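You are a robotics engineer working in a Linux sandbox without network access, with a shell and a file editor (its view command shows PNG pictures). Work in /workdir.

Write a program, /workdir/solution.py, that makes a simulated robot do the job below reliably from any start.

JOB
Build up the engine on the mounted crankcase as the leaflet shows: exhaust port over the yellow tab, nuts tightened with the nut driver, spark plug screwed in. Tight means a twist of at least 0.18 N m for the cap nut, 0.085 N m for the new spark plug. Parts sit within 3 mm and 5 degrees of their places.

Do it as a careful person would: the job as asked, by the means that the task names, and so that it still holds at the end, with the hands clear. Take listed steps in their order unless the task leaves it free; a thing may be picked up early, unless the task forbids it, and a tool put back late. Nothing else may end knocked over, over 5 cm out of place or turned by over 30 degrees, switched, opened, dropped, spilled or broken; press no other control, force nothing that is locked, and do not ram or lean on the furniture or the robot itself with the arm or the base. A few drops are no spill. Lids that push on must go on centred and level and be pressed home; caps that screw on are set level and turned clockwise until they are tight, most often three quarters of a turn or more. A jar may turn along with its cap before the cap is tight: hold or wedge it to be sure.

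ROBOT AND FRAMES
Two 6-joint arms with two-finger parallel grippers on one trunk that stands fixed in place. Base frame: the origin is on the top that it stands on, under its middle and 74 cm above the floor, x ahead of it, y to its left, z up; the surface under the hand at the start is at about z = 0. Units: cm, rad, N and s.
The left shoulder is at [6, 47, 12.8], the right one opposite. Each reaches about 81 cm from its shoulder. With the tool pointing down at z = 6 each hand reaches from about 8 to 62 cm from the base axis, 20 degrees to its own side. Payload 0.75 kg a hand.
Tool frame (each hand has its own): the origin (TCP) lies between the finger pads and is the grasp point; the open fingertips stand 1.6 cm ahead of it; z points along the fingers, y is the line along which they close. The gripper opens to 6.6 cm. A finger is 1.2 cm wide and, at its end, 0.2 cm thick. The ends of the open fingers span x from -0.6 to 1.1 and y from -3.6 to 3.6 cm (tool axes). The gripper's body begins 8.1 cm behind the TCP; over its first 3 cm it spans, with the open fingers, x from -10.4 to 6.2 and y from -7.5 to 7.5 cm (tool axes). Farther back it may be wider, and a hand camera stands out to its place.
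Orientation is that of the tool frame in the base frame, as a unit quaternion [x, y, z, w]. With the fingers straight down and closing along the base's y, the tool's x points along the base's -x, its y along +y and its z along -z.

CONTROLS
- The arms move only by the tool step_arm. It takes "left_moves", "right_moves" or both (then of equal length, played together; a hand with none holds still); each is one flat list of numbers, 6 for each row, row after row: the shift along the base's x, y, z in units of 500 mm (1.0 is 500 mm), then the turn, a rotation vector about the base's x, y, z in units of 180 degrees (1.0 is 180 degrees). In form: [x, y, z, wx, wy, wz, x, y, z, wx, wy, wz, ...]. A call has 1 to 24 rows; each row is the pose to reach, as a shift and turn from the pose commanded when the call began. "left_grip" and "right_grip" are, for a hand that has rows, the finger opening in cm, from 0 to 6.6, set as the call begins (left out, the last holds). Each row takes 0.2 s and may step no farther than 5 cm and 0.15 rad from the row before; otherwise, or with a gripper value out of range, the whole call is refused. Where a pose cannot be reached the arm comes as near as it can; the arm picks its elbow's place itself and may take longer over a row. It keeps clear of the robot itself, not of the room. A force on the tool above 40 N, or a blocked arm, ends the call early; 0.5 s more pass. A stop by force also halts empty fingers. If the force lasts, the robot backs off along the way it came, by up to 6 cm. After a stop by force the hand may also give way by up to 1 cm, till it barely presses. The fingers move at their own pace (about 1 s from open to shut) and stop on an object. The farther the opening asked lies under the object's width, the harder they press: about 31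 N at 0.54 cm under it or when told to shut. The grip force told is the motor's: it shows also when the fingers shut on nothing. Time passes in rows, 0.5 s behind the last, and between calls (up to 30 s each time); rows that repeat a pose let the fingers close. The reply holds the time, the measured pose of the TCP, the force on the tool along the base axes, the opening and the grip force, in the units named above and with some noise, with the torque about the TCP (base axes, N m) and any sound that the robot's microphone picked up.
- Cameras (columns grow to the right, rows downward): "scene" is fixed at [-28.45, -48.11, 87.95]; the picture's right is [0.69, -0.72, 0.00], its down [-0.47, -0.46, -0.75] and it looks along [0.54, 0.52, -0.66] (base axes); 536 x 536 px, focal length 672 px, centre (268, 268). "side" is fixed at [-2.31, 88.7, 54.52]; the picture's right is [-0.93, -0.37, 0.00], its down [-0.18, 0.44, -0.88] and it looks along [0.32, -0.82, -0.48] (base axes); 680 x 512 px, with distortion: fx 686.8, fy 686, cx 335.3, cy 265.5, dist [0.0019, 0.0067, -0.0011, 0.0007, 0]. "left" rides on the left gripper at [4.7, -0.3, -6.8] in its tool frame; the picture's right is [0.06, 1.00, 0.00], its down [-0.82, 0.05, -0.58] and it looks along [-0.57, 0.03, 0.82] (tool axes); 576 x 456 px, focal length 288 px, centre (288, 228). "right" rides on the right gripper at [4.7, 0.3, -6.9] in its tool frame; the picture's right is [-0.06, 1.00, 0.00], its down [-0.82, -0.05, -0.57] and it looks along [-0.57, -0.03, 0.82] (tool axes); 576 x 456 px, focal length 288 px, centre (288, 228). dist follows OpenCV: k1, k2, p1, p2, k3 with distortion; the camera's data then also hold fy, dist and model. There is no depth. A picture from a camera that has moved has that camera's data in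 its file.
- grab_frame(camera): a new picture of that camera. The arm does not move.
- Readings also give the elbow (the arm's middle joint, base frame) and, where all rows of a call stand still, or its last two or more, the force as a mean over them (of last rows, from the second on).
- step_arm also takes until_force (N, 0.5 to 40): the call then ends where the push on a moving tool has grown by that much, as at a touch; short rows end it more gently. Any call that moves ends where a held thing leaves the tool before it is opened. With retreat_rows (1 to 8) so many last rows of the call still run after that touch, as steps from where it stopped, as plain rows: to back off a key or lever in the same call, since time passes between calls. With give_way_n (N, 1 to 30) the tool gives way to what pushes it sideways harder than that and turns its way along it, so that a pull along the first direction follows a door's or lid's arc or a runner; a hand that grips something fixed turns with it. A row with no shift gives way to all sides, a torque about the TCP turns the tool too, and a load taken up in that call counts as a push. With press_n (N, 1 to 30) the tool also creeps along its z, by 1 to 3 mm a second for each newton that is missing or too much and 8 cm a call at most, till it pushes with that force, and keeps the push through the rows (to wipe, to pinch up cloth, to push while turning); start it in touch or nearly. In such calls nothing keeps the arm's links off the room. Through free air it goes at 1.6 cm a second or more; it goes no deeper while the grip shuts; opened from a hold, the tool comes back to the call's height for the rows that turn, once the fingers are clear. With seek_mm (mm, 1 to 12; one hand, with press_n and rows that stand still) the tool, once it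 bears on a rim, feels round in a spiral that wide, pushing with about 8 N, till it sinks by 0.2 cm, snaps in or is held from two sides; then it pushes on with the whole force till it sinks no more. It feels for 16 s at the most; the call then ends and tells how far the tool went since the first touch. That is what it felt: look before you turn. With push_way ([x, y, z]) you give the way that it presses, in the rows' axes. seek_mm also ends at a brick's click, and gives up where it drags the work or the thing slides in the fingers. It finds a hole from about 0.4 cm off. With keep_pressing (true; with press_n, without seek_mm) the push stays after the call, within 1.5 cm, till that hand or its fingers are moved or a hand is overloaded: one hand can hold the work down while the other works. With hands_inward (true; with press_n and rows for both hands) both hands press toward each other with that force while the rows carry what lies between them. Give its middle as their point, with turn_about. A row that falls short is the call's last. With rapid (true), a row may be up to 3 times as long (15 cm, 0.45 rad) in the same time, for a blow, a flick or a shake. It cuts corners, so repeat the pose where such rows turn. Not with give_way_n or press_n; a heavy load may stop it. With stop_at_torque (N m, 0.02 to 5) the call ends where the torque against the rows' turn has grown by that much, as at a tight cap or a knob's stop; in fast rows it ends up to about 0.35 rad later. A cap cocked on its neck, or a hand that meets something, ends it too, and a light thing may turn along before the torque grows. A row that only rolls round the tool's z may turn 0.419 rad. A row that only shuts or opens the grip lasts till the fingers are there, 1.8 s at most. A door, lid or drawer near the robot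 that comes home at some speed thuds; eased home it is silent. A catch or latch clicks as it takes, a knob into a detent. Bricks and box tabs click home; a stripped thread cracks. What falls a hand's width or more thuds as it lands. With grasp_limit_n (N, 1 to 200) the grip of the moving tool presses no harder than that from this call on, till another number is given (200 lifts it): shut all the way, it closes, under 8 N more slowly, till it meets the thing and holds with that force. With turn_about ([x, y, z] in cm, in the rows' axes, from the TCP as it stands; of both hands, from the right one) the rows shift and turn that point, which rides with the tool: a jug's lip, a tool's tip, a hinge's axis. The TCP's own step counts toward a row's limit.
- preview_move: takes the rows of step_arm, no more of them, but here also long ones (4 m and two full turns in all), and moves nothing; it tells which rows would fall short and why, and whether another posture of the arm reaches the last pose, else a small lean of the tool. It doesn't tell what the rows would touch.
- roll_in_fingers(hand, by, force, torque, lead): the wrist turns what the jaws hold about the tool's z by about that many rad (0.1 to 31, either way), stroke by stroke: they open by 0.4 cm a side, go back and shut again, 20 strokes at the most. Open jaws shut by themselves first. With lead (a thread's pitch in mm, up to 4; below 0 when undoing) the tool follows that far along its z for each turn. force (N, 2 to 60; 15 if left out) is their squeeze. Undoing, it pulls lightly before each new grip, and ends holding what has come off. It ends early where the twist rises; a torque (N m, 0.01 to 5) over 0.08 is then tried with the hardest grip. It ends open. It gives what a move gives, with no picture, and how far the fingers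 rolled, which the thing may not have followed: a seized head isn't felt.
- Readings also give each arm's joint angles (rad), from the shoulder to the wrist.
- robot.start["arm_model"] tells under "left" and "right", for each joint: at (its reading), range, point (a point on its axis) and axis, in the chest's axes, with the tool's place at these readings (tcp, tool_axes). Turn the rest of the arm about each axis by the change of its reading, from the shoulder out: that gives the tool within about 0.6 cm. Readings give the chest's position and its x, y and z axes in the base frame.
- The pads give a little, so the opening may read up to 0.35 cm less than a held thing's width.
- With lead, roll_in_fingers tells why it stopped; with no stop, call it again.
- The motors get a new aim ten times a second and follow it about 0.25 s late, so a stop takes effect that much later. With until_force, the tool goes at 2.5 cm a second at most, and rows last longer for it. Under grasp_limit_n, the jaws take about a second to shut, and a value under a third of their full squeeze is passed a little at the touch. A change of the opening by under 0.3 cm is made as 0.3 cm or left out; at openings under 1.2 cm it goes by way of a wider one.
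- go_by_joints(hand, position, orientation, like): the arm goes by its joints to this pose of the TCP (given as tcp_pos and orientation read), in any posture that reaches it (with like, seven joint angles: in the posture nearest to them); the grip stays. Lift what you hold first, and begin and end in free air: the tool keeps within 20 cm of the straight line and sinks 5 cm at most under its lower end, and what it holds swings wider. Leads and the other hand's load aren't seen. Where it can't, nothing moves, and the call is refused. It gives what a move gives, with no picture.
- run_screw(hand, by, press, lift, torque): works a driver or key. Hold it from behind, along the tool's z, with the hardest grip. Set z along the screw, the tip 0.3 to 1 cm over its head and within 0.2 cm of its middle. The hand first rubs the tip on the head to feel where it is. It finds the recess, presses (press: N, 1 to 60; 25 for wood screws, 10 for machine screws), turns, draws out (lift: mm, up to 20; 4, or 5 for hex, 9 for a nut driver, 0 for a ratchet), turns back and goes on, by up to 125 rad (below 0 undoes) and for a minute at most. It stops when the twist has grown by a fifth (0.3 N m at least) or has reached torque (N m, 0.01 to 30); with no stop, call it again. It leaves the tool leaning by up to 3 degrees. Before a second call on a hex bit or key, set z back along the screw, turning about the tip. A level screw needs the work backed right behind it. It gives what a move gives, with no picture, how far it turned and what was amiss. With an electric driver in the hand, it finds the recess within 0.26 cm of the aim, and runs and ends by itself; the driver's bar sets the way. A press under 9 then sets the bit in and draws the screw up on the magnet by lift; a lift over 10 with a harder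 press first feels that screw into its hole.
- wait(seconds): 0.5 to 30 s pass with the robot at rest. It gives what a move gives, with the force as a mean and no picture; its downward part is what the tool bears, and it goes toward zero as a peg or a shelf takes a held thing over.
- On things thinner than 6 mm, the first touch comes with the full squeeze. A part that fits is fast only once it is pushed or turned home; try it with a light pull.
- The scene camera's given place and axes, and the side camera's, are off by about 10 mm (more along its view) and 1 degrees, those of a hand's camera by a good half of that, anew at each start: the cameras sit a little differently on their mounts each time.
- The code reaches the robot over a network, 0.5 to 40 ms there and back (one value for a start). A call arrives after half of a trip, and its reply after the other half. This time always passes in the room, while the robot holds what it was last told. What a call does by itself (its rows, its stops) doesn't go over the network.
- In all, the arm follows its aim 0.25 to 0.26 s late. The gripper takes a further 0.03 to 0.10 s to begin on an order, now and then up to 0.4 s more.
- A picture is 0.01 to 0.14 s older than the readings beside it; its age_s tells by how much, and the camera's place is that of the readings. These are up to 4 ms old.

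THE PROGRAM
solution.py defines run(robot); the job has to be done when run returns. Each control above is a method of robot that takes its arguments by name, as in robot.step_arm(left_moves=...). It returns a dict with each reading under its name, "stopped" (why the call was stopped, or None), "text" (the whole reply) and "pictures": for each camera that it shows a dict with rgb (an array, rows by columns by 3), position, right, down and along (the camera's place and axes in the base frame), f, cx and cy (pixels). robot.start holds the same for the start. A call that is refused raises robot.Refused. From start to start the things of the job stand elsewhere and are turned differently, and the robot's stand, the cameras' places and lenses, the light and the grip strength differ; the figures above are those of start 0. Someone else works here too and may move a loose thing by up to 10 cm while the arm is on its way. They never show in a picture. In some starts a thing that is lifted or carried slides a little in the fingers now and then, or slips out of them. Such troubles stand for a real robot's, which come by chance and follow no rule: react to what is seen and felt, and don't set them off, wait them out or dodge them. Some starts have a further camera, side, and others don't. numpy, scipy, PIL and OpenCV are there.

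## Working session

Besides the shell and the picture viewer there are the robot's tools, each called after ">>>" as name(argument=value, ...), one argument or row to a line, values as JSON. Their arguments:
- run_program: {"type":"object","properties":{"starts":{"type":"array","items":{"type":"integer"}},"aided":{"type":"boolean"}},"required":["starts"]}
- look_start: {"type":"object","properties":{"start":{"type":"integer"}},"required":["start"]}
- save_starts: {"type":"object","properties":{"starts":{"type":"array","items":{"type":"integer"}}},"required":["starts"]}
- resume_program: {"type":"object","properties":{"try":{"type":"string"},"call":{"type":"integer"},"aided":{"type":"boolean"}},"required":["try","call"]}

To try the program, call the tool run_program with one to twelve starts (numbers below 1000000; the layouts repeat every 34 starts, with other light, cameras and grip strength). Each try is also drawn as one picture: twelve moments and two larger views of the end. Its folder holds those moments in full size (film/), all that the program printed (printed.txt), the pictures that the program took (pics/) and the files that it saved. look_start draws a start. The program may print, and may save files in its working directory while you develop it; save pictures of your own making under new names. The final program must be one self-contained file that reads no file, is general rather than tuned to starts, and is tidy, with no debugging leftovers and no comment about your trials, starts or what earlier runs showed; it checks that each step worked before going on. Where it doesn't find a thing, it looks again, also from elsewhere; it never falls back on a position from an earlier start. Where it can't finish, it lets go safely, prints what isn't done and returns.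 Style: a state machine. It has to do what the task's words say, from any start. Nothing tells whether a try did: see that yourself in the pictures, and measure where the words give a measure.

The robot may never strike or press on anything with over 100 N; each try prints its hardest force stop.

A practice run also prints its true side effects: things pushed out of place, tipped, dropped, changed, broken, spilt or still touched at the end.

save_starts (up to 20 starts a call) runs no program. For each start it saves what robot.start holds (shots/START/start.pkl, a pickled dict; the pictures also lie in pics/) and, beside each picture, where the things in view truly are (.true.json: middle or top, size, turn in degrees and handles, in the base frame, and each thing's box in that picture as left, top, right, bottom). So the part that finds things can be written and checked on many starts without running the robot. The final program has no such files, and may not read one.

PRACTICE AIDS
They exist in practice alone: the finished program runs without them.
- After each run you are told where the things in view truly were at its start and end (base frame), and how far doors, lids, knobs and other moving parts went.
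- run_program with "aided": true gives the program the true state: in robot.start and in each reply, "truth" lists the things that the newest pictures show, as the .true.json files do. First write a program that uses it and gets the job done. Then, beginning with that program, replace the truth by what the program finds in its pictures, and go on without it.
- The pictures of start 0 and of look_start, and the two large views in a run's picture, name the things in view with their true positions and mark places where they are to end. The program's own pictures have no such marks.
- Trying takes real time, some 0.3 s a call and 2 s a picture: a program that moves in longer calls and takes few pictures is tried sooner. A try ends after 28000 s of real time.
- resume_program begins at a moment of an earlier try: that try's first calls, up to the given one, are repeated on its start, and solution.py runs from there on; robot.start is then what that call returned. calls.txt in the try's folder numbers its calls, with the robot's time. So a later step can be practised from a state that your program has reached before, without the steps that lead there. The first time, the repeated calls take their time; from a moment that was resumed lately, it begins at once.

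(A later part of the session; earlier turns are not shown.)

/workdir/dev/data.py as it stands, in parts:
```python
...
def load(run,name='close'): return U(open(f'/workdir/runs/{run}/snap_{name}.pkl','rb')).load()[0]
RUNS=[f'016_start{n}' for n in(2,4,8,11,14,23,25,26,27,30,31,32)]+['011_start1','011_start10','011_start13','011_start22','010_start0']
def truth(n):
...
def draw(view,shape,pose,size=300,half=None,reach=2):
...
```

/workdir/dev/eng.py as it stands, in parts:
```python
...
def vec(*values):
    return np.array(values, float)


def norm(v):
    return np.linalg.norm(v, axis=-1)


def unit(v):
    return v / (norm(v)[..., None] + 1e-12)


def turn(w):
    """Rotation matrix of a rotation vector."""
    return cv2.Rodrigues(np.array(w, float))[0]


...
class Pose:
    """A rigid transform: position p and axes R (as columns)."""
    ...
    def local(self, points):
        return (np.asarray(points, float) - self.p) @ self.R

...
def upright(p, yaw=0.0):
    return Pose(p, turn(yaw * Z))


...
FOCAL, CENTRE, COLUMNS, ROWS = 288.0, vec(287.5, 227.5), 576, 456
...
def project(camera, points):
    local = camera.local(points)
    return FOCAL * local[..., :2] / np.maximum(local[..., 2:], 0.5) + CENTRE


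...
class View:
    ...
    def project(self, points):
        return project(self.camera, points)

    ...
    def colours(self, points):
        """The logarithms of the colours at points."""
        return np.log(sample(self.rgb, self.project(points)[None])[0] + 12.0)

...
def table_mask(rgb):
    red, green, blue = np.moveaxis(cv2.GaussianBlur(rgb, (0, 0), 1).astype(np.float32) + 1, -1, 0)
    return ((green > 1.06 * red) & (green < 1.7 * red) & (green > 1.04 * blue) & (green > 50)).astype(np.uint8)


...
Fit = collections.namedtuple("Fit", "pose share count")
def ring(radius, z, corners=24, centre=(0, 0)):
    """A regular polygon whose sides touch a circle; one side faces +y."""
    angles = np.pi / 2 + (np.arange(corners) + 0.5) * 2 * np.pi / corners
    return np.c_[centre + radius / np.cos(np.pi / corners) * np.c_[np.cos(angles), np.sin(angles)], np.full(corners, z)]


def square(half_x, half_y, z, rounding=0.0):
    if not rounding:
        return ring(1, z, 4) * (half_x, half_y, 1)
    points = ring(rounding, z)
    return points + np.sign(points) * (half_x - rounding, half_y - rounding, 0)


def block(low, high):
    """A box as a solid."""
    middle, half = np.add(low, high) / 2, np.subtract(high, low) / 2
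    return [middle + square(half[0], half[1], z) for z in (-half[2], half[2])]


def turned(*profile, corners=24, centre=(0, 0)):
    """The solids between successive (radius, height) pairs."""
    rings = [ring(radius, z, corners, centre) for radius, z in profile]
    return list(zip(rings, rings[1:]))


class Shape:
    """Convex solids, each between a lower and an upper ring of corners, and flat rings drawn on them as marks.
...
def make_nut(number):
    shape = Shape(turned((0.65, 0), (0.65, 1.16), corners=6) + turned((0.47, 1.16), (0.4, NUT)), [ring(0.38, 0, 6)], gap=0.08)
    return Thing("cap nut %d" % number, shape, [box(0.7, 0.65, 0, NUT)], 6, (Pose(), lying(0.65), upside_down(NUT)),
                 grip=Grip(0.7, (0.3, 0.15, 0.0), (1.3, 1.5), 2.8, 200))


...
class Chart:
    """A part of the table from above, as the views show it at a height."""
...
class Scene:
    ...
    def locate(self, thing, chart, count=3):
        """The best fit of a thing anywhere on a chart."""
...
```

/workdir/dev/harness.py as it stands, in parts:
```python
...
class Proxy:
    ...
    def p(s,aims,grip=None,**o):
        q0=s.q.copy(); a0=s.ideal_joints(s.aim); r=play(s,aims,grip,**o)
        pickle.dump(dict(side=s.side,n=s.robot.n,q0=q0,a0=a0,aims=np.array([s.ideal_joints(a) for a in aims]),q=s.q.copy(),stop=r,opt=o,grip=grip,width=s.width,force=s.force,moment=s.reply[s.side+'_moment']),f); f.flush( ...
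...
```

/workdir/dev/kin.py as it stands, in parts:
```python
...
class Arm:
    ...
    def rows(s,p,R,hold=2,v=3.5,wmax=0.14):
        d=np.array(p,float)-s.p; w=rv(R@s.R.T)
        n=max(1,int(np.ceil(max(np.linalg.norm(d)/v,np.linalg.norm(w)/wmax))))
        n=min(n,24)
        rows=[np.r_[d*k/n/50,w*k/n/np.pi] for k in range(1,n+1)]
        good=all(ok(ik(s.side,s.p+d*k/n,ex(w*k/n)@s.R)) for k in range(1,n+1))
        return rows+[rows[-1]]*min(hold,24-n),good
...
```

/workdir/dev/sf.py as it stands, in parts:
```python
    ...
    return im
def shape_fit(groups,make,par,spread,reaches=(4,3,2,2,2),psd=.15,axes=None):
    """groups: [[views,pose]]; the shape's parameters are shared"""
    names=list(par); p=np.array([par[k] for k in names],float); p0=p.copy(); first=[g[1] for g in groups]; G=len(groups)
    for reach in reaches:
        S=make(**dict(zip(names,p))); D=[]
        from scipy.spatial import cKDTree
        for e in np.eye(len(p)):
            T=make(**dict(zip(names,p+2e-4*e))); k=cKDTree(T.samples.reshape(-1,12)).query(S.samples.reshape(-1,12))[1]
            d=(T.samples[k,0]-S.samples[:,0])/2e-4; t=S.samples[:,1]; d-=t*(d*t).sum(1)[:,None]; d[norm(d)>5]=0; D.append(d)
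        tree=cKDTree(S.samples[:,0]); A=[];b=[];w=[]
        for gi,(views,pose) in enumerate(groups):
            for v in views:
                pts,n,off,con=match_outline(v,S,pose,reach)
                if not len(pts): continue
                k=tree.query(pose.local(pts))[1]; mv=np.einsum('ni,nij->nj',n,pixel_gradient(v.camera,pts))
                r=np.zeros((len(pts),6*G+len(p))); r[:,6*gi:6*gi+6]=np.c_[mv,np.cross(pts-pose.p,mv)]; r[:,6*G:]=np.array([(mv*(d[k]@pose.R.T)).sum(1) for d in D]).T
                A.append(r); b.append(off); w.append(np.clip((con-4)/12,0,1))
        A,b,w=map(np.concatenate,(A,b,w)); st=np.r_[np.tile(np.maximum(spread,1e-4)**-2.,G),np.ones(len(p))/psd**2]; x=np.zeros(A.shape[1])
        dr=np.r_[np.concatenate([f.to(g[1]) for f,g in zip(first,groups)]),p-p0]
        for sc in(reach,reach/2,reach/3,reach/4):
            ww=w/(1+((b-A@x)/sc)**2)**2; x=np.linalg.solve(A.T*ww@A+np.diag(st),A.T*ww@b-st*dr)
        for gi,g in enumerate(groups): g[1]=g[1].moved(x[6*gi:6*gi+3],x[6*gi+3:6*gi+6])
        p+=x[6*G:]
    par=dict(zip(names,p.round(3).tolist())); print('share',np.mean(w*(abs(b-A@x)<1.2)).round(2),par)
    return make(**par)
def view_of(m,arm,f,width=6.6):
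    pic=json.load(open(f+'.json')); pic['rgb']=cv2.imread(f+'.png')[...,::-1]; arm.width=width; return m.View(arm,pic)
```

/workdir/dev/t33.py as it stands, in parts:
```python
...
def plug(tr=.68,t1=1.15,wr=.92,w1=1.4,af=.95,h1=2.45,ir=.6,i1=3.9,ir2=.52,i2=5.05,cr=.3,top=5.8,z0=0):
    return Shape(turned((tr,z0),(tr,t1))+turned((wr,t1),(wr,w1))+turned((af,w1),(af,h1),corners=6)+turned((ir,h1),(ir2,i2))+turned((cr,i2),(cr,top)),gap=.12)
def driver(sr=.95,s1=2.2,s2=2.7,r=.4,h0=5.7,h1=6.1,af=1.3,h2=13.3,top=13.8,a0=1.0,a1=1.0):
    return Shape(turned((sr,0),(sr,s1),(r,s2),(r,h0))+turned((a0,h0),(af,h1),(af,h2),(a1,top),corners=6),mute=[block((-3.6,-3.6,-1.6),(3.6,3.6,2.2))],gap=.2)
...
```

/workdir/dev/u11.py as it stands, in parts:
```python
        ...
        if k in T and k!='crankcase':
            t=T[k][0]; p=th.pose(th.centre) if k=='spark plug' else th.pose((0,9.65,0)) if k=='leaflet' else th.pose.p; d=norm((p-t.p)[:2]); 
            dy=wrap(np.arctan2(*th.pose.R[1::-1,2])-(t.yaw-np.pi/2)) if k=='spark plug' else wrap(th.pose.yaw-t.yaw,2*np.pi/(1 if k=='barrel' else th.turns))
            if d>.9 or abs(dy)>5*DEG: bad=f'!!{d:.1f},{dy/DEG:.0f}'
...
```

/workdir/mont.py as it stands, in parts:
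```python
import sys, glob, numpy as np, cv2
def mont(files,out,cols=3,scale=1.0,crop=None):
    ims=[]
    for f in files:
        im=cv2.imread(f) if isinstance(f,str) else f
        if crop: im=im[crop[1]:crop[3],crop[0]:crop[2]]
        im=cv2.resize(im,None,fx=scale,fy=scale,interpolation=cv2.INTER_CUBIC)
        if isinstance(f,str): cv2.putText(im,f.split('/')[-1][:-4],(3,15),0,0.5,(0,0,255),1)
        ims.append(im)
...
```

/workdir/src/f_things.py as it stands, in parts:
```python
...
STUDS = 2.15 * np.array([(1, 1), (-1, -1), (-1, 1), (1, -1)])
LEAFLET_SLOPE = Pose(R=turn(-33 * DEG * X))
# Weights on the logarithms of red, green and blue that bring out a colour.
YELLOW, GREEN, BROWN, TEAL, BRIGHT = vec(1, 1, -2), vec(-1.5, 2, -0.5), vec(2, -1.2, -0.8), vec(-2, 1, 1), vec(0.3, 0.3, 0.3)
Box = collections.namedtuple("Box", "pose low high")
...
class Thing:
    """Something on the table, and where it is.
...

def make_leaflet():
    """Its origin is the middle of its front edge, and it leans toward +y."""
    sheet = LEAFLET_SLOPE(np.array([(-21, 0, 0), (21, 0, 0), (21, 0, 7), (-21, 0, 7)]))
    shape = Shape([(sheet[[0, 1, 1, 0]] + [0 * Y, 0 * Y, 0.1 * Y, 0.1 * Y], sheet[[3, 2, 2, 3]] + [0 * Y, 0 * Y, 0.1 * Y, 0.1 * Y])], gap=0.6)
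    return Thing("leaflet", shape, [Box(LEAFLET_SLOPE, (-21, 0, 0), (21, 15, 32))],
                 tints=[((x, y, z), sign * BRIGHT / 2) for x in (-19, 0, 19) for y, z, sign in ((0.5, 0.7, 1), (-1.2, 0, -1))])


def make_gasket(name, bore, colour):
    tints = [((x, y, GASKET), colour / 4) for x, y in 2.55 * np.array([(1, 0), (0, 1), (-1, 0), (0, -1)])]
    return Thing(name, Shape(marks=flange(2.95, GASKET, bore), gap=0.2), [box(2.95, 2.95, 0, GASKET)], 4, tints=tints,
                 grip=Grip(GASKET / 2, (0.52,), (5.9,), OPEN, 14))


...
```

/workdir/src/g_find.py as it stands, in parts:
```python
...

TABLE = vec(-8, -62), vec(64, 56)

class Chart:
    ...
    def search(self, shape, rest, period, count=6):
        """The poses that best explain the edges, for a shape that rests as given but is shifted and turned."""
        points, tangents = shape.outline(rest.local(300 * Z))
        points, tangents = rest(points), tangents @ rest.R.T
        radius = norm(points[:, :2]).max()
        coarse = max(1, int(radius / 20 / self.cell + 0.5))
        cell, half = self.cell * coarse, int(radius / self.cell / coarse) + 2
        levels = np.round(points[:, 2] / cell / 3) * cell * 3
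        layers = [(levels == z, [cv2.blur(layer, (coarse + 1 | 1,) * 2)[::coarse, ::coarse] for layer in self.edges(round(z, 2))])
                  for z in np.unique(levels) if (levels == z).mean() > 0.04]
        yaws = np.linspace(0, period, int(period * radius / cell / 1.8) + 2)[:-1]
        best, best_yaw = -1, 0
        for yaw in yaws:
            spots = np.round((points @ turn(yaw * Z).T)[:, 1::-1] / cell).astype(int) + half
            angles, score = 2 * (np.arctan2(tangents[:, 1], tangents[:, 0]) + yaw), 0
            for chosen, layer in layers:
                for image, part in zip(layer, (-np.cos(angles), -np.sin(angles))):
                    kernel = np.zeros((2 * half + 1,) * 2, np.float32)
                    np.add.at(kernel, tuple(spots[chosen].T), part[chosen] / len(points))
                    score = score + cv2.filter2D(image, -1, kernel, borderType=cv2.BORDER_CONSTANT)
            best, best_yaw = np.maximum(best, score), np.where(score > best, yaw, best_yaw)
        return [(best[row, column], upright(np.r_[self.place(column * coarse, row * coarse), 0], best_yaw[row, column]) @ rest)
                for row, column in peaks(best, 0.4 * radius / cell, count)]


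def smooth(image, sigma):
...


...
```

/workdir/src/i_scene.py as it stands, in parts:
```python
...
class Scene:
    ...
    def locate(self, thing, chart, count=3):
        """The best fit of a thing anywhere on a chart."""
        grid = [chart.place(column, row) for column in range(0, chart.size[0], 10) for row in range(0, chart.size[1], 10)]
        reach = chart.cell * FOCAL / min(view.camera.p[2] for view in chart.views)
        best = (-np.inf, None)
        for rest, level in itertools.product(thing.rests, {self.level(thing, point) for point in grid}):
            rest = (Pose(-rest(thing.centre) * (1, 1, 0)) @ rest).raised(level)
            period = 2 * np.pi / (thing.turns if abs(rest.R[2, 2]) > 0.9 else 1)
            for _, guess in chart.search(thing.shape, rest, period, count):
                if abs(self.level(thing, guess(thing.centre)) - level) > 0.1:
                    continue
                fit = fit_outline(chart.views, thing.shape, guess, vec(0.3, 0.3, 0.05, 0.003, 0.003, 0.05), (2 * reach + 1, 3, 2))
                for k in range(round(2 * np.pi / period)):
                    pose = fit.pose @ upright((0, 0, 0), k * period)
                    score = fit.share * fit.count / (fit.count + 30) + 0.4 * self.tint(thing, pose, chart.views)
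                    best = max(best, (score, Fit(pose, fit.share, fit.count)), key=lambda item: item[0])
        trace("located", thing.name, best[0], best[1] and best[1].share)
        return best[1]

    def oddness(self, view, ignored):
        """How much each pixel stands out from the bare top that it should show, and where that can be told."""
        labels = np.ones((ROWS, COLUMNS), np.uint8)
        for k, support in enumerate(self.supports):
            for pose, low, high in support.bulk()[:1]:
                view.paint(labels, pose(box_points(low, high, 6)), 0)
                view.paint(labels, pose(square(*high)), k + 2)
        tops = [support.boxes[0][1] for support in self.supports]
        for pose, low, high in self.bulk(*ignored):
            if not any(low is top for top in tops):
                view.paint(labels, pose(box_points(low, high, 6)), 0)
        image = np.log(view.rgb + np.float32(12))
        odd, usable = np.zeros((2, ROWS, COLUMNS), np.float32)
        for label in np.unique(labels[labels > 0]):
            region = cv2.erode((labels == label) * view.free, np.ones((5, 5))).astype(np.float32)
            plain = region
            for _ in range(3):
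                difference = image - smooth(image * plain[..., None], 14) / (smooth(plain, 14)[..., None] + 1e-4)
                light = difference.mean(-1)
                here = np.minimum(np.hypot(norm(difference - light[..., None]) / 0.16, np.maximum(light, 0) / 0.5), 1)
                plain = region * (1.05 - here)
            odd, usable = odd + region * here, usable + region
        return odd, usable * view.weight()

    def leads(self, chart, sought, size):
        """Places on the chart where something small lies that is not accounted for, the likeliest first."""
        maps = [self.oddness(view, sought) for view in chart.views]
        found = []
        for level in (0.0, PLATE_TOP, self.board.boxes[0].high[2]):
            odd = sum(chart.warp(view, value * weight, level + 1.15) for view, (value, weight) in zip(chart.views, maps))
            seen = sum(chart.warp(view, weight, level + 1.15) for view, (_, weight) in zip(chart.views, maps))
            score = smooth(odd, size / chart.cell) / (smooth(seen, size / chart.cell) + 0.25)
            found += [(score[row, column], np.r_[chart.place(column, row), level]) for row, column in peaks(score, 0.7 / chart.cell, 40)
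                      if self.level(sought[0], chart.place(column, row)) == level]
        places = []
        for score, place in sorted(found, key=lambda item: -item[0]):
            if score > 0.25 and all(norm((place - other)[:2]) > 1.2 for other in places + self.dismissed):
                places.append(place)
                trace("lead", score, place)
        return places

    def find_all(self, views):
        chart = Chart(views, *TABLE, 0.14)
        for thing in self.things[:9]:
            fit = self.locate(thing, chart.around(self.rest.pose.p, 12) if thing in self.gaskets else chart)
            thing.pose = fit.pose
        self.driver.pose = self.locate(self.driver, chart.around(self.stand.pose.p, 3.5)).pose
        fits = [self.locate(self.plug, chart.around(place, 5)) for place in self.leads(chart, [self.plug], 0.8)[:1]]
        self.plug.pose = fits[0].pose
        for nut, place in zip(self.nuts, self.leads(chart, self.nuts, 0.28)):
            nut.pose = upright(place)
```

View /workdir/view/a.png

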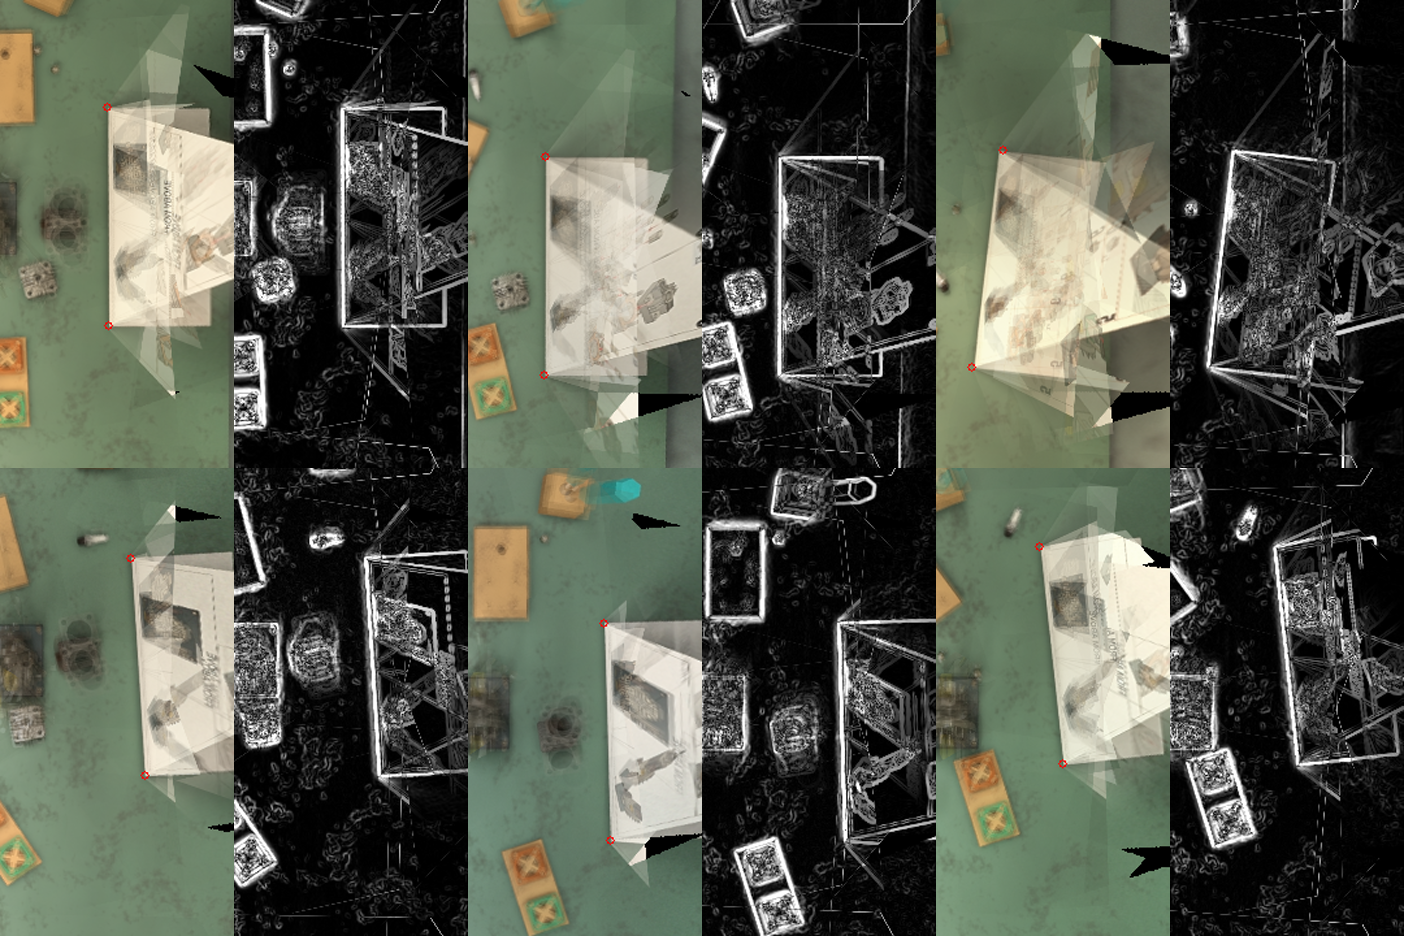

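```bash
cd /workdir; python3 - <<'E'
s=open('/workdir/src/f_things.py').read()
a=s.index("def make_leaflet"); b=s.index("def make_gasket")
s=s[:a]+'''def make_leaflet():
    """A card that rises from the -y edge of its foot and leans back toward +y."""
    slope = Pose((0, -9.65, 0), turn(-33 * DEG * X))
    shape = Shape(marks=[square(21, 9.65, 0.15)], mute=[[slope(rim) for rim in block((-20.8, 0, 0.5), (20.8, 0.3, 31))]], gap=0.6)
    return Thing("leaflet", shape, [Box(slope, (-21, 0, 0), (21, 11, 32))],
                 tints=[((x, y, 0), sign * BRIGHT / 2) for x in (-19, 0, 19) for y, sign in ((-9, 1), (-11, -1))])


'''+s[b:]
s=s.replace("LEAFLET_SLOPE = Pose(R=turn(-33 * DEG * X))\n","")
open('/workdir/src/f_things.py','w').write(s)
s=open('/workdir/src/i_scene.py').read()
s=s.replace("reach = chart.cell * FOCAL / min(view.camera.p[2] for view in chart.views)","reach = max(2 * chart.cell, thing.radius / 25) * FOCAL / min(view.camera.p[2] for view in chart.views)")
s=s.replace("vec(0.3, 0.3, 0.05, 0.003, 0.003, 0.05), (2 * reach + 1, 3, 2))","vec(0.3, 0.3, 0.05, 0.003, 0.003, 0.05), (reach + 1, reach / 2 + 2, 2))")
s=s.replace("            plain = region\n","            plain = region * (table_mask(view.rgb) if label == 1 else 1)\n            fair = plain\n")
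s=s.replace("plain = region * (1.05 - here)","plain = fair * (1.05 - here)")
s=s.replace("            score = smooth(odd, size / chart.cell) / (smooth(seen, size / chart.cell) + 0.25)\n",
"            middle, around = (smooth(odd, sigma / chart.cell) / (smooth(seen, sigma / chart.cell) + 0.15) for sigma in (size, 2.5))\n            score = middle - around\n")
s=s.replace("if score > 0.25 and","if score > 0.2 and")
open('/workdir/src/i_scene.py','w').write(s)
s=open('/workdir/src/g_find.py').read()
s=s.replace("vec(64, 56)","vec(70, 56)")
open('/workdir/src/g_find.py','w').write(s)
E
cd dev; sed -i "s/th.pose((0,9.65,0)) if k=='leaflet' else //" u11.py
export OMP_NUM_THREADS=1; (python3 u11.py 0 9 > o1.txt 2>&1 & python3 u11.py 9 17 > o2.txt 2>&1; wait); cat o1.txt o2.txt | awk '{o=$1" "$2; for(i=3;i<=NF;i++) if($i=="let"||$i=="spg") o=o" "$i" "$(i+1); else if($i~/!!/) o=o" "$(i-1)"BAD"; else if(i>24) o=o" "$i; print o}'
```

```text
2 31s let 1.30/0.98 spg 0.52/0.40!!0.7,95 spgBAD | P 0.44 0.36 | N0.82 N0.82 N0.80 -0.76 N0.71 -0.57
4 30s let 1.22/0.98 spg 0.44/0.40!!1.5,90 spgBAD | P 0.45 0.37 | N0.82 -0.79 N0.78 N0.74 N0.70 -0.54
8 30s let 1.24/0.98 spg 0.53/0.25!!3.4,115 spgBAD | P 0.46 0.40 | N0.82 N0.82 N0.79 N0.78 -0.76 -0.64
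11 28s let 0.94/0.87!!0.6,179 letBAD spg 0.43/0.40!!1.8,-95 spgBAD | P 0.43 0.41 | N0.77 N0.76 N0.76 -0.76 N0.68 -0.55
14 29s let 1.27/0.98 spg 0.49/0.36!!1.3,-86 spgBAD | P 0.39 0.36 | N0.80 N0.80 -0.71 N0.71 N0.70 -0.57
23 30s let 0.68/0.67!!3.9,180 letBAD spg 0.67/0.40!!9.0,144 spgBAD | P 0.49 0.45 | N0.80 N0.79 N0.79 N0.76 -0.73 -0.73
25 29s let 1.28/0.98 spg 0.39/0.34!!1.4,-86 spgBAD | P 0.48 0.39 | N0.80 -0.78 N0.78 N0.76 N0.74 -0.55
26 31s let 1.27/0.97 spg 0.60/0.53!!1.8,91 spgBAD | P 0.47 0.41 | N0.81 N0.81 N0.79 N0.79 -0.77 -0.51
27 30s let 1.23/0.98 spg 0.39/0.35!!1.2,-90 spgBAD | P 0.48 0.34 | N0.82 -0.80 N0.80 N0.78 N0.78 -0.49
30 32s let 1.27/0.99 spg 0.48/0.38!!1.2,96 spgBAD | P 0.42 0.38 | N0.81 N0.80 N0.80 N0.79 -0.75 -0.54
31 30s let 0.81/0.78 spg 0.66/0.38!!36.5,81 spgBAD | P 0.48 0.46 | N0.79 N0.79 N0.77 N0.75 -0.73 -0.69
32 29s let 1.27/0.98 spg 0.37/0.33!!1.3,91 spgBAD | P 0.44 0.32 | N0.81 N0.81 N0.78 N0.78 -0.76 -0.51
1 28s let 0.98/0.88!!0.5,179 letBAD spg 0.32/0.30!!1.4,-92 spgBAD | P 0.45 0.45 | N0.81 N0.80 N0.78 -0.74 N0.72 -0.60
10 29s let 0.90/0.75!!3.6,-0 letBAD spg 0.43/0.20!!39.1,-141 spgBAD | P 0.52 0.42 | N0.79 N0.79 N0.77 N0.74 -0.74 -0.62
13 29s let 0.89/0.78!!0.6,180 letBAD spg 0.44/0.33!!1.3,-91 spgBAD | P 0.43 0.43 | N0.80 N0.79 N0.79 N0.79 -0.78 -0.58
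22 29s let 1.20/0.93 spg 0.49/0.36!!1.1,89 spgBAD | P 0.41 0.33 | N0.79 N0.78 -0.76 N0.74 N0.73 -0.54
0 31s let 1.24/0.98 spg 0.49/0.21!!3.6,-106 spgBAD | P 0.42 0.31 | N0.81 N0.80 N0.78 -0.77 N0.75 -0.51
```

```bash
cd /workdir; python3 - <<'E'
s=open('/workdir/src/g_find.py').read()
s=s.replace("        points, tangents = rest(points), tangents @ rest.R.T\n","        level = abs(tangents @ rest.R[2]) < 0.35\n        points, tangents = rest(points[level]), tangents[level] @ rest.R.T\n")
s=s.replace("coarse = max(1, int(radius / 20 / self.cell + 0.5))","coarse = max(1, int(radius ** 0.7 / 11 / self.cell + 0.5))")
s=s.replace("vec(70, 56)","vec(72, 56)")
open('/workdir/src/g_find.py','w').write(s)
s=open('/workdir/src/i_scene.py').read()
s=s.replace("        self.driver.pose =","        if self.leaflet.pose.local(0 * Z)[1] > 0:\n            self.leaflet.pose = self.leaflet.pose @ upright(0 * Z, np.pi)\n        self.driver.pose =")
s=s.replace("[self.plug], 0.8)[:1]]\n        self.plug.pose = fits[0].pose","[self.plug], 0.7)[:2]]\n        self.plug.pose = max(fits, key=lambda f: f.share).pose")
open('/workdir/src/i_scene.py','w').write(s)
s=open('/workdir/src/f_things.py').read()
s=s.replace('''shape = Shape(marks=[square(21, 9.65, 0.15)], mute=[[slope(rim) for rim in block((-20.8, 0, 0.5), (20.8, 0.3, 31))]], gap=0.6)
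    return Thing("leaflet", shape, [Box(slope, (-21, 0, 0), (21, 11, 32))],
                 tints=[((x, y, 0), sign * BRIGHT / 2) for x in (-19, 0, 19) for y, sign in ((-9, 1), (-11, -1))])''','''return Thing("leaflet", Shape(marks=[square(21, 9.65, 0.15)], gap=0.6), [Box(slope, (-21, 0, 0), (21, 11, 32))], 2,
                 tints=[((x, y, 0), sign * BRIGHT / 2) for x in (-19, 0, 19) for y, sign in ((-9, 1), (-11, -1))])''')
open('/workdir/src/f_things.py','w').write(s)
E
cd dev; sed -i "s/2\*np.pi\/(1 if k=='barrel' else th.turns)/2*np.pi\/(1 if k in('barrel','leaflet') else th.turns)/" u11.py
export OMP_NUM_THREADS=1; (python3 u11.py 0 9 > o1.txt 2>&1 & python3 u11.py 9 17 > o2.txt 2>&1; wait); cat o1.txt o2.txt | awk '{o=$1" "$2; for(i=3;i<=NF;i++) if($i=="let"||$i=="spg") o=o" "$i" "$(i+1); else if($i~/!!/) o=o" "$(i-1)"BAD"; else if(i>24) o=o" "$i; print o}'
```

```text
2 23s let 1.12/0.79 spg 1.18/0.80 | P 0.49 0.43 | N0.82 N0.82 N0.80 N0.71 -0.51 -0.48
4 24s let 0.99/0.75 spg 1.14/0.75 | P 0.51 0.43 | N0.82 N0.78 N0.74 N0.70 -0.54 -0.45
8 26s let 0.95/0.68 spg 1.13/0.75 | P 0.52 0.45 | N0.82 N0.82 N0.79 N0.78 -0.64 -0.62
11 24s let 1.04/0.79 spg 1.12/0.73 | P 0.49 0.36 | N0.77 N0.76 N0.76 N0.68 -0.44 -0.44
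14 23s let 1.08/0.78 spg 1.18/0.80 | P 0.44 0.36 | N0.80 N0.80 N0.74 N0.73 -0.46 -0.43
23 23s let 1.06/0.78 spg 1.14/0.78 | P 0.51 0.41 | N0.80 N0.79 N0.79 N0.76 -0.51 -0.50
25 22s let 1.10/0.79 spg 1.16/0.78 | P 0.54 0.41 | N0.80 N0.78 N0.76 N0.74 -0.45 -0.44
26 21s let 1.11/0.80 spg 1.14/0.76 | P 0.53 0.44 | N0.81 N0.81 N0.79 N0.79 -0.51 -0.51
27 21s let 1.02/0.76 spg 1.21/0.83 | P 0.53 0.36 | N0.82 N0.80 N0.78 N0.78 -0.49 -0.47
30 23s let 1.07/0.78 spg 1.14/0.76 | P 0.47 0.45 | N0.81 N0.80 N0.80 N0.79 -0.48 -0.43
31 23s let 0.91/0.62 spg 1.13/0.74 | P 0.51 0.42 | N0.81 N0.79 N0.77 N0.75 -0.66 -0.53
32 25s let 1.08/0.77 spg 1.12/0.74 | P 0.50 0.39 | N0.81 N0.81 N0.79 N0.78 -0.52 -0.48
1 24s let 1.06/0.79 spg 1.14/0.76 | P 0.51 0.42 | N0.82 N0.81 N0.80 N0.72 -0.55 -0.52
10 24s let 1.04/0.78 spg 1.12/0.74 | P 0.47 0.38 | N0.79 N0.79 N0.77 N0.74 -0.53 -0.49
13 22s let 1.00/0.69 spg 1.14/0.75 | P 0.49 0.44 | N0.83 N0.81 N0.80 N0.79 -0.47 -0.44
22 22s let 0.98/0.70 spg 0.98/0.79 | P 0.47 0.39 | N0.79 N0.78 N0.74 N0.74 -0.51 -0.48
0 22s let 1.07/0.79 spg 1.12/0.73 | P 0.48 0.39 | N0.81 N0.80 N0.78 N0.75 -0.52 -0.40
```

```bash
cd /workdir/dev; cat > u13.py <<'E'
from data import *
ims=[]
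for run in RUNS[:16]:
    try: job=load(run)
    except: continue
    sc=pickle.load(open(f'scene_{run}.pkl','rb')); nut=make_nut(1); out=[]
    for th,L in job.close.items():
        if th.name!='cap nut' or not L: continue
        lead=min(sc.nuts,key=lambda n:norm(n.pose.p-th.pose.p)).pose.p; want=round(th.truth['tilt']/90); txt=''
        for V in (L[:1],L[:2]):
            ch=Chart(V,lead[:2]-2.2,lead[:2]+2.2,.05); R=[]
            for rest in make_nut(1).rests:
                nut.rests=[rest]; f=sc.locate(nut,ch,2); R.append(f or Fit(None,0,0))
            s=[f.share*f.count/(f.count+30) for f in R]; k=int(np.argmax(s)); txt+=f" {'USD'[want]}{'ok' if k==want else '!!'} {s[want]:.2f}/{max(x for j,x in enumerate(s) if j!=want):.2f}"
        if want or k!=want: ims+=[draw(v,nut.shape,R[k].pose,170) for v in L[:2] if R[k].pose]
        out.append(txt)
    print(run[9:],*out,sep=' |',flush=True)
mont(ims,'../view/a.png',8)
E
time python3 u13.py
```

```text
2 | Uok 0.57/0.40 Uok 0.69/0.48 | U!! 0.45/0.61 U!! 0.67/0.73 | U!! 0.66/0.66 Uok 0.72/0.61 | Uok 0.48/0.47 Uok 0.65/0.52
4 | Uok 0.48/0.46 Uok 0.63/0.61 | Uok 0.55/0.52 Uok 0.64/0.55 | Uok 0.51/0.37 Uok 0.67/0.48 | U!! 0.25/0.27 Uok 0.50/0.42
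8 | U!! 0.25/0.36 Uok 0.59/0.47 | Uok 0.67/0.60 Uok 0.59/0.58 | Sok 0.35/0.13 Sok 0.51/0.21 | Uok 0.58/0.44 Uok 0.57/0.45
11 | Uok 0.61/0.49 Uok 0.64/0.47 | Uok 0.65/0.56 Uok 0.64/0.49 | U!! 0.46/0.54 Uok 0.58/0.45 | Uok 0.54/0.47 Uok 0.65/0.46
14 | U!! 0.44/0.45 Uok 0.63/0.49 | Uok 0.50/0.40 Uok 0.58/0.43 | Sok 0.38/0.27 Sok 0.41/0.29 | Sok 0.47/0.20 Sok 0.51/0.42
23 | D!! 0.74/0.77 Dok 0.69/0.68 | Uok 0.46/0.33 Uok 0.64/0.55 | Uok 0.43/0.38 Uok 0.52/0.45 | Uok 0.45/0.42 Uok 0.59/0.53
25 | Uok 0.55/0.41 Uok 0.64/0.46 | U!! 0.49/0.54 Uok 0.65/0.60 | Sok 0.40/0.33 Sok 0.49/0.30 | U!! 0.35/0.37 Uok 0.51/0.41
26 | U!! 0.04/0.04 U!! 0.06/0.13 | U!! 0.58/0.63 Uok 0.70/0.69 | Uok 0.56/0.29 Uok 0.52/0.38 | U!! 0.67/0.77 Uok 0.68/0.64
27 | Uok 0.60/0.57 Uok 0.65/0.51 | Uok 0.58/0.43 Uok 0.59/0.45 | Sok 0.55/0.25 Sok 0.51/0.35 | Uok 0.52/0.43 Uok 0.66/0.47
30 | Uok 0.43/0.28 Uok 0.62/0.42 | Sok 0.53/0.27 Sok 0.61/0.29 | Uok 0.50/0.34 Uok 0.62/0.54 | U!! 0.44/0.51 Uok 0.63/0.53
31 | Uok 0.44/0.23 Uok 0.59/0.43 | U!! 0.36/0.49 U!! 0.14/0.18 | Uok 0.47/0.36 Uok 0.54/0.46 | U!! 0.40/0.49 Uok 0.60/0.51
32 | U!! 0.65/0.70 Uok 0.66/0.64 | D!! 0.39/0.68 Dok 0.61/0.58 | U!! 0.00/0.00 Uok 0.00/0.00 | Uok 0.55/0.42 Uok 0.46/0.44
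1 | Sok 0.49/0.24 Sok 0.50/0.19 | Uok 0.52/0.40 Uok 0.59/0.46 | U!! 0.61/0.68 Uok 0.67/0.60 | Uok 0.44/0.32 Uok 0.55/0.42
10 | Uok 0.57/0.52 Uok 0.61/0.49 | Uok 0.38/0.32 Uok 0.53/0.33 | Uok 0.47/0.46 Uok 0.63/0.45 | U!! 0.45/0.60 Uok 0.66/0.52
13 | Uok 0.35/0.29 Uok 0.50/0.37 | Uok 0.45/0.34 Uok 0.51/0.29 | U!! 0.49/0.49 Uok 0.55/0.48 | U!! 0.49/0.54 Uok 0.58/0.54
real	0m26.043s
user	0m25.793s
sys	0m0.528s
```

View /workdir/view/a.png

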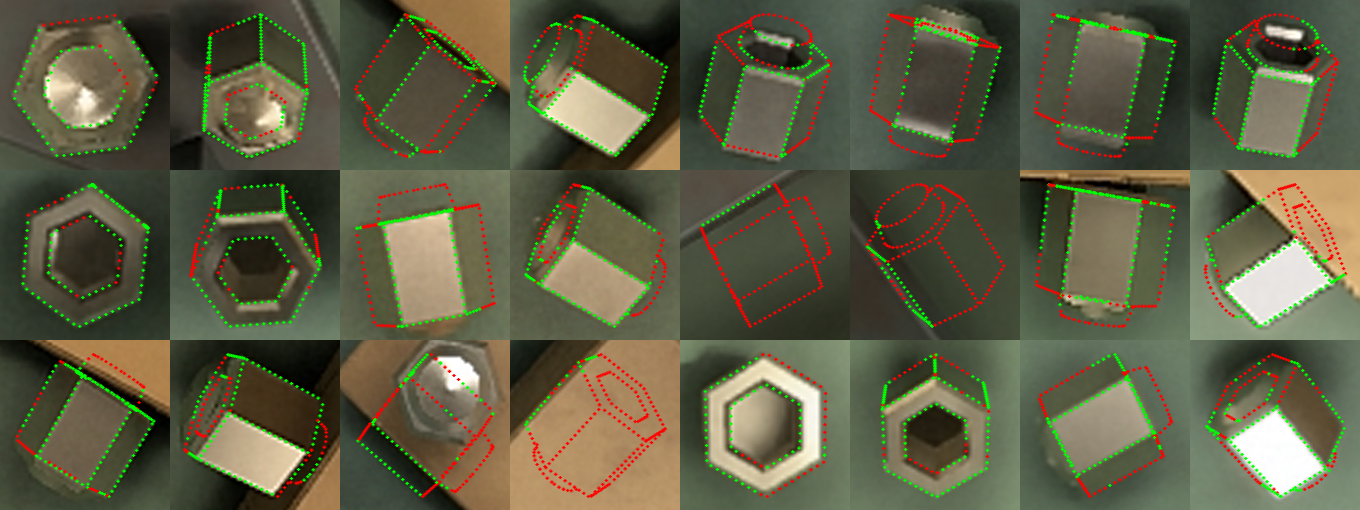

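```bash
cd /workdir/dev; cat > u14.py <<'E'
from data import *
ims=[]
def crop(v,p,s):
    c=v.project(p); k=s*norm(v.camera.p-p)/FOCAL; M=np.array([[k,0,160-k*c[0]],[0,k,160-k*c[1]]]); im=cv2.warpAffine(v.rgb[...,::-1],M,(320,320),flags=cv2.INTER_CUBIC).astype(float)
    im=np.log(im+5); lo,hi=np.percentile(im,(1,88)); return np.clip((im-lo)/(hi-lo)*220,0,255).astype(np.uint8)
for run,want in (('016_start14',1),('016_start25',1),('016_start27',1),('016_start30',1),('011_start1',1),('016_start2',0)):
    job=load(run); sc=pickle.load(open(f'scene_{run}.pkl','rb'))
    for th,L in job.close.items():
        if th.name=='cap nut' and round(th.truth['tilt']/90)==want and (want or th.pose.p[2]>.5):
            lead=min(sc.nuts,key=lambda n:norm(n.pose.p-th.pose.p)).pose.p
            ims+=[crop(v,lead+.7*Z,130) for v in L]
mont(ims[:15],'../view/a.png',5)
E
python3 u14.py
```

```text
(no output)
```

View /workdir/view/a.png

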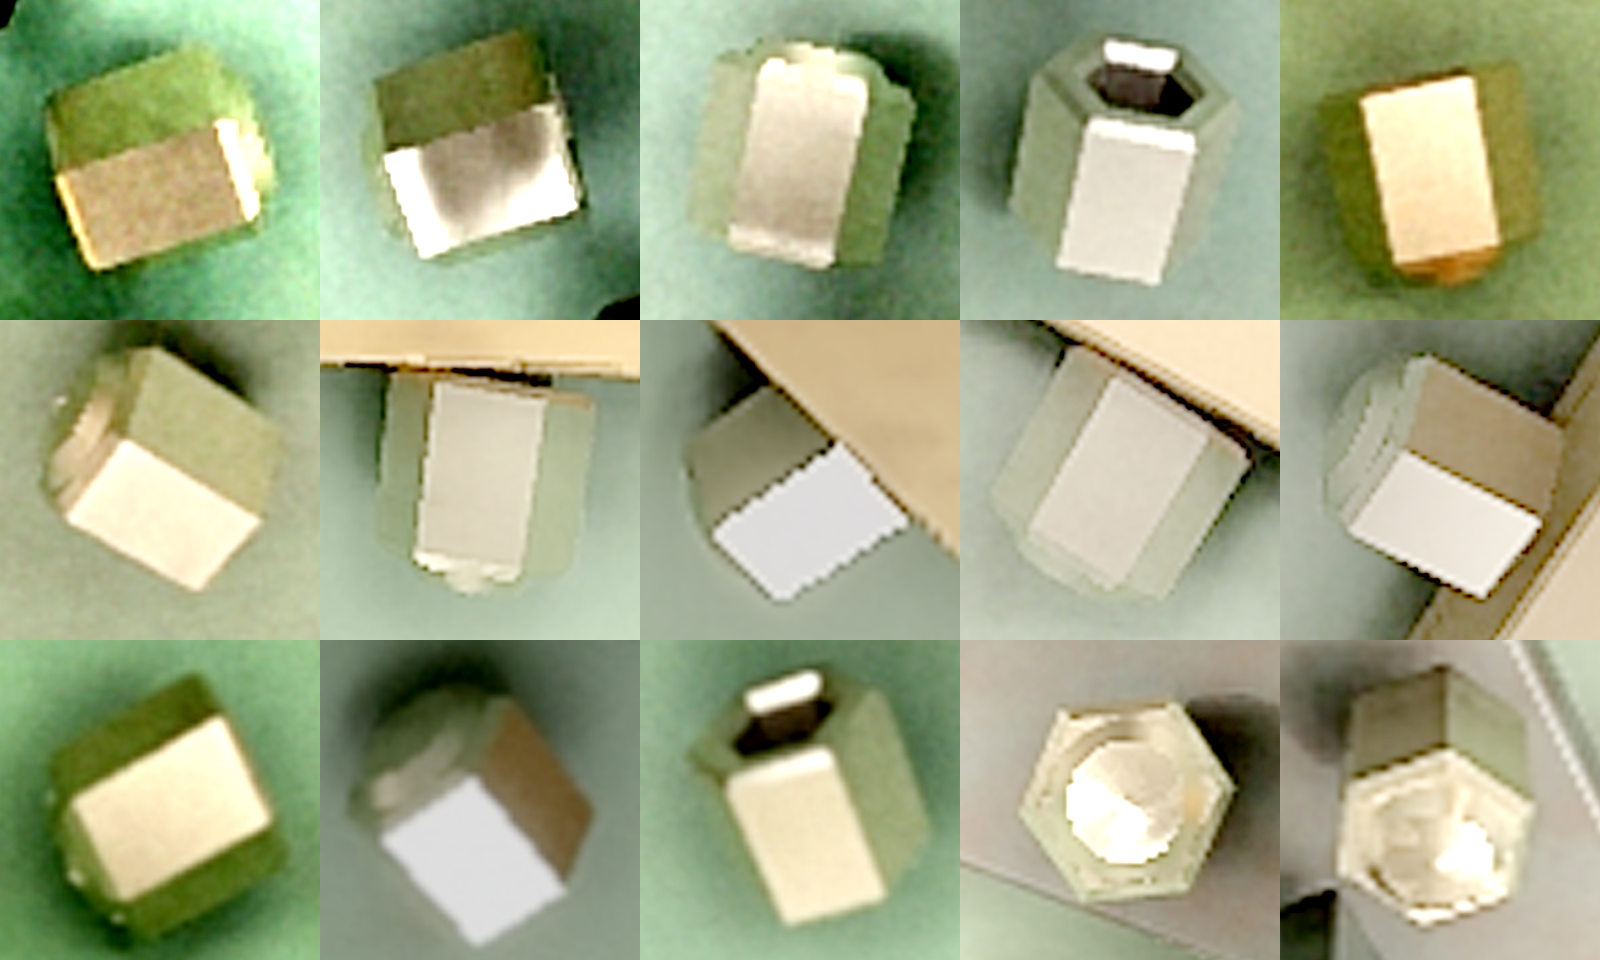

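```bash
cd /workdir/dev; cat > u15.py <<'E'
from data import *
src=open('sf.py').read(); exec(src[src.index('def shape_fit'):src.index('def view_of')])
G=[];rows=[]
for run in RUNS[:16]:
    job=load(run); sc=pickle.load(open(f'scene_{run}.pkl','rb')); nut=make_nut(1)
    for th,L in job.close.items():
        if th.name!='cap nut' or not L: continue
        lead=min(sc.nuts,key=lambda n:norm(n.pose.p-th.pose.p)).pose.p; want=round(th.truth['tilt']/90); nut.rests=[make_nut(1).rests[want]]
        f=sc.locate(nut,Chart(L,lead[:2]-2.2,lead[:2]+2.2,.05),2)
        if not f or f.share<.4: continue
        if want==0: G.append([L,f.pose])
        for v in L:
            for z,o in((0.02,-1),(1.2,1)):
                c=o*unit(v.camera.p-f.pose(z*Z))@f.pose.R[:,2]
                if c>.25:
                    b=lambda r:v.colours(f.pose(ring(r,z,12))).mean(1)
                    rows.append((want,o,round(c,2),np.median(b(.55))-np.median(b(.17)),run[9:]))
R=[r for r in rows if r[0]==0]
for lo,hi in((.25,.7),(.7,.85),(.85,.95),(.95,1.1)):
    d=np.array([r[3] for r in R if lo<=r[2]<hi]); print('upright',lo,hi,len(d),np.percentile(d,(0,10,50,90,100)))
for r in rows:
    if r[0]: print(r[:3],'%.2f'%r[3],r[4])
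def make(a,h,r1,r2,h2): return Shape(turned((a,0),(a,h),corners=6)+turned((r1,h),(r2,h2)),[ring(.38,0,6)],gap=.08)
shape_fit(G[::2],make,dict(a=.65,h=1.18,r1=.52,r2=.39,h2=1.38),vec(.1,.1,.03,.002,.002,.05),(3,2,2,2),.1)
E
python3 u15.py
```

```text
Traceback (most recent call last):
  File "/workdir/dev/u15.py", line 5, in <module>
    job=load(run); sc=pickle.load(open(f'scene_{run}.pkl','rb')); nut=make_nut(1)
  File "/workdir/dev/data.py", line 15, in load
    def load(run,name='close'): return U(open(f'/workdir/runs/{run}/snap_{name}.pkl','rb')).load()[0]
                                         ~~~~^^^^^^^^^^^^^^^^^^^^^^^^^^^^^^^^^^^^^^^^^^^^^
FileNotFoundError: [Errno 2] No such file or directory: '/workdir/runs/011_start22/snap_close.pkl'
```

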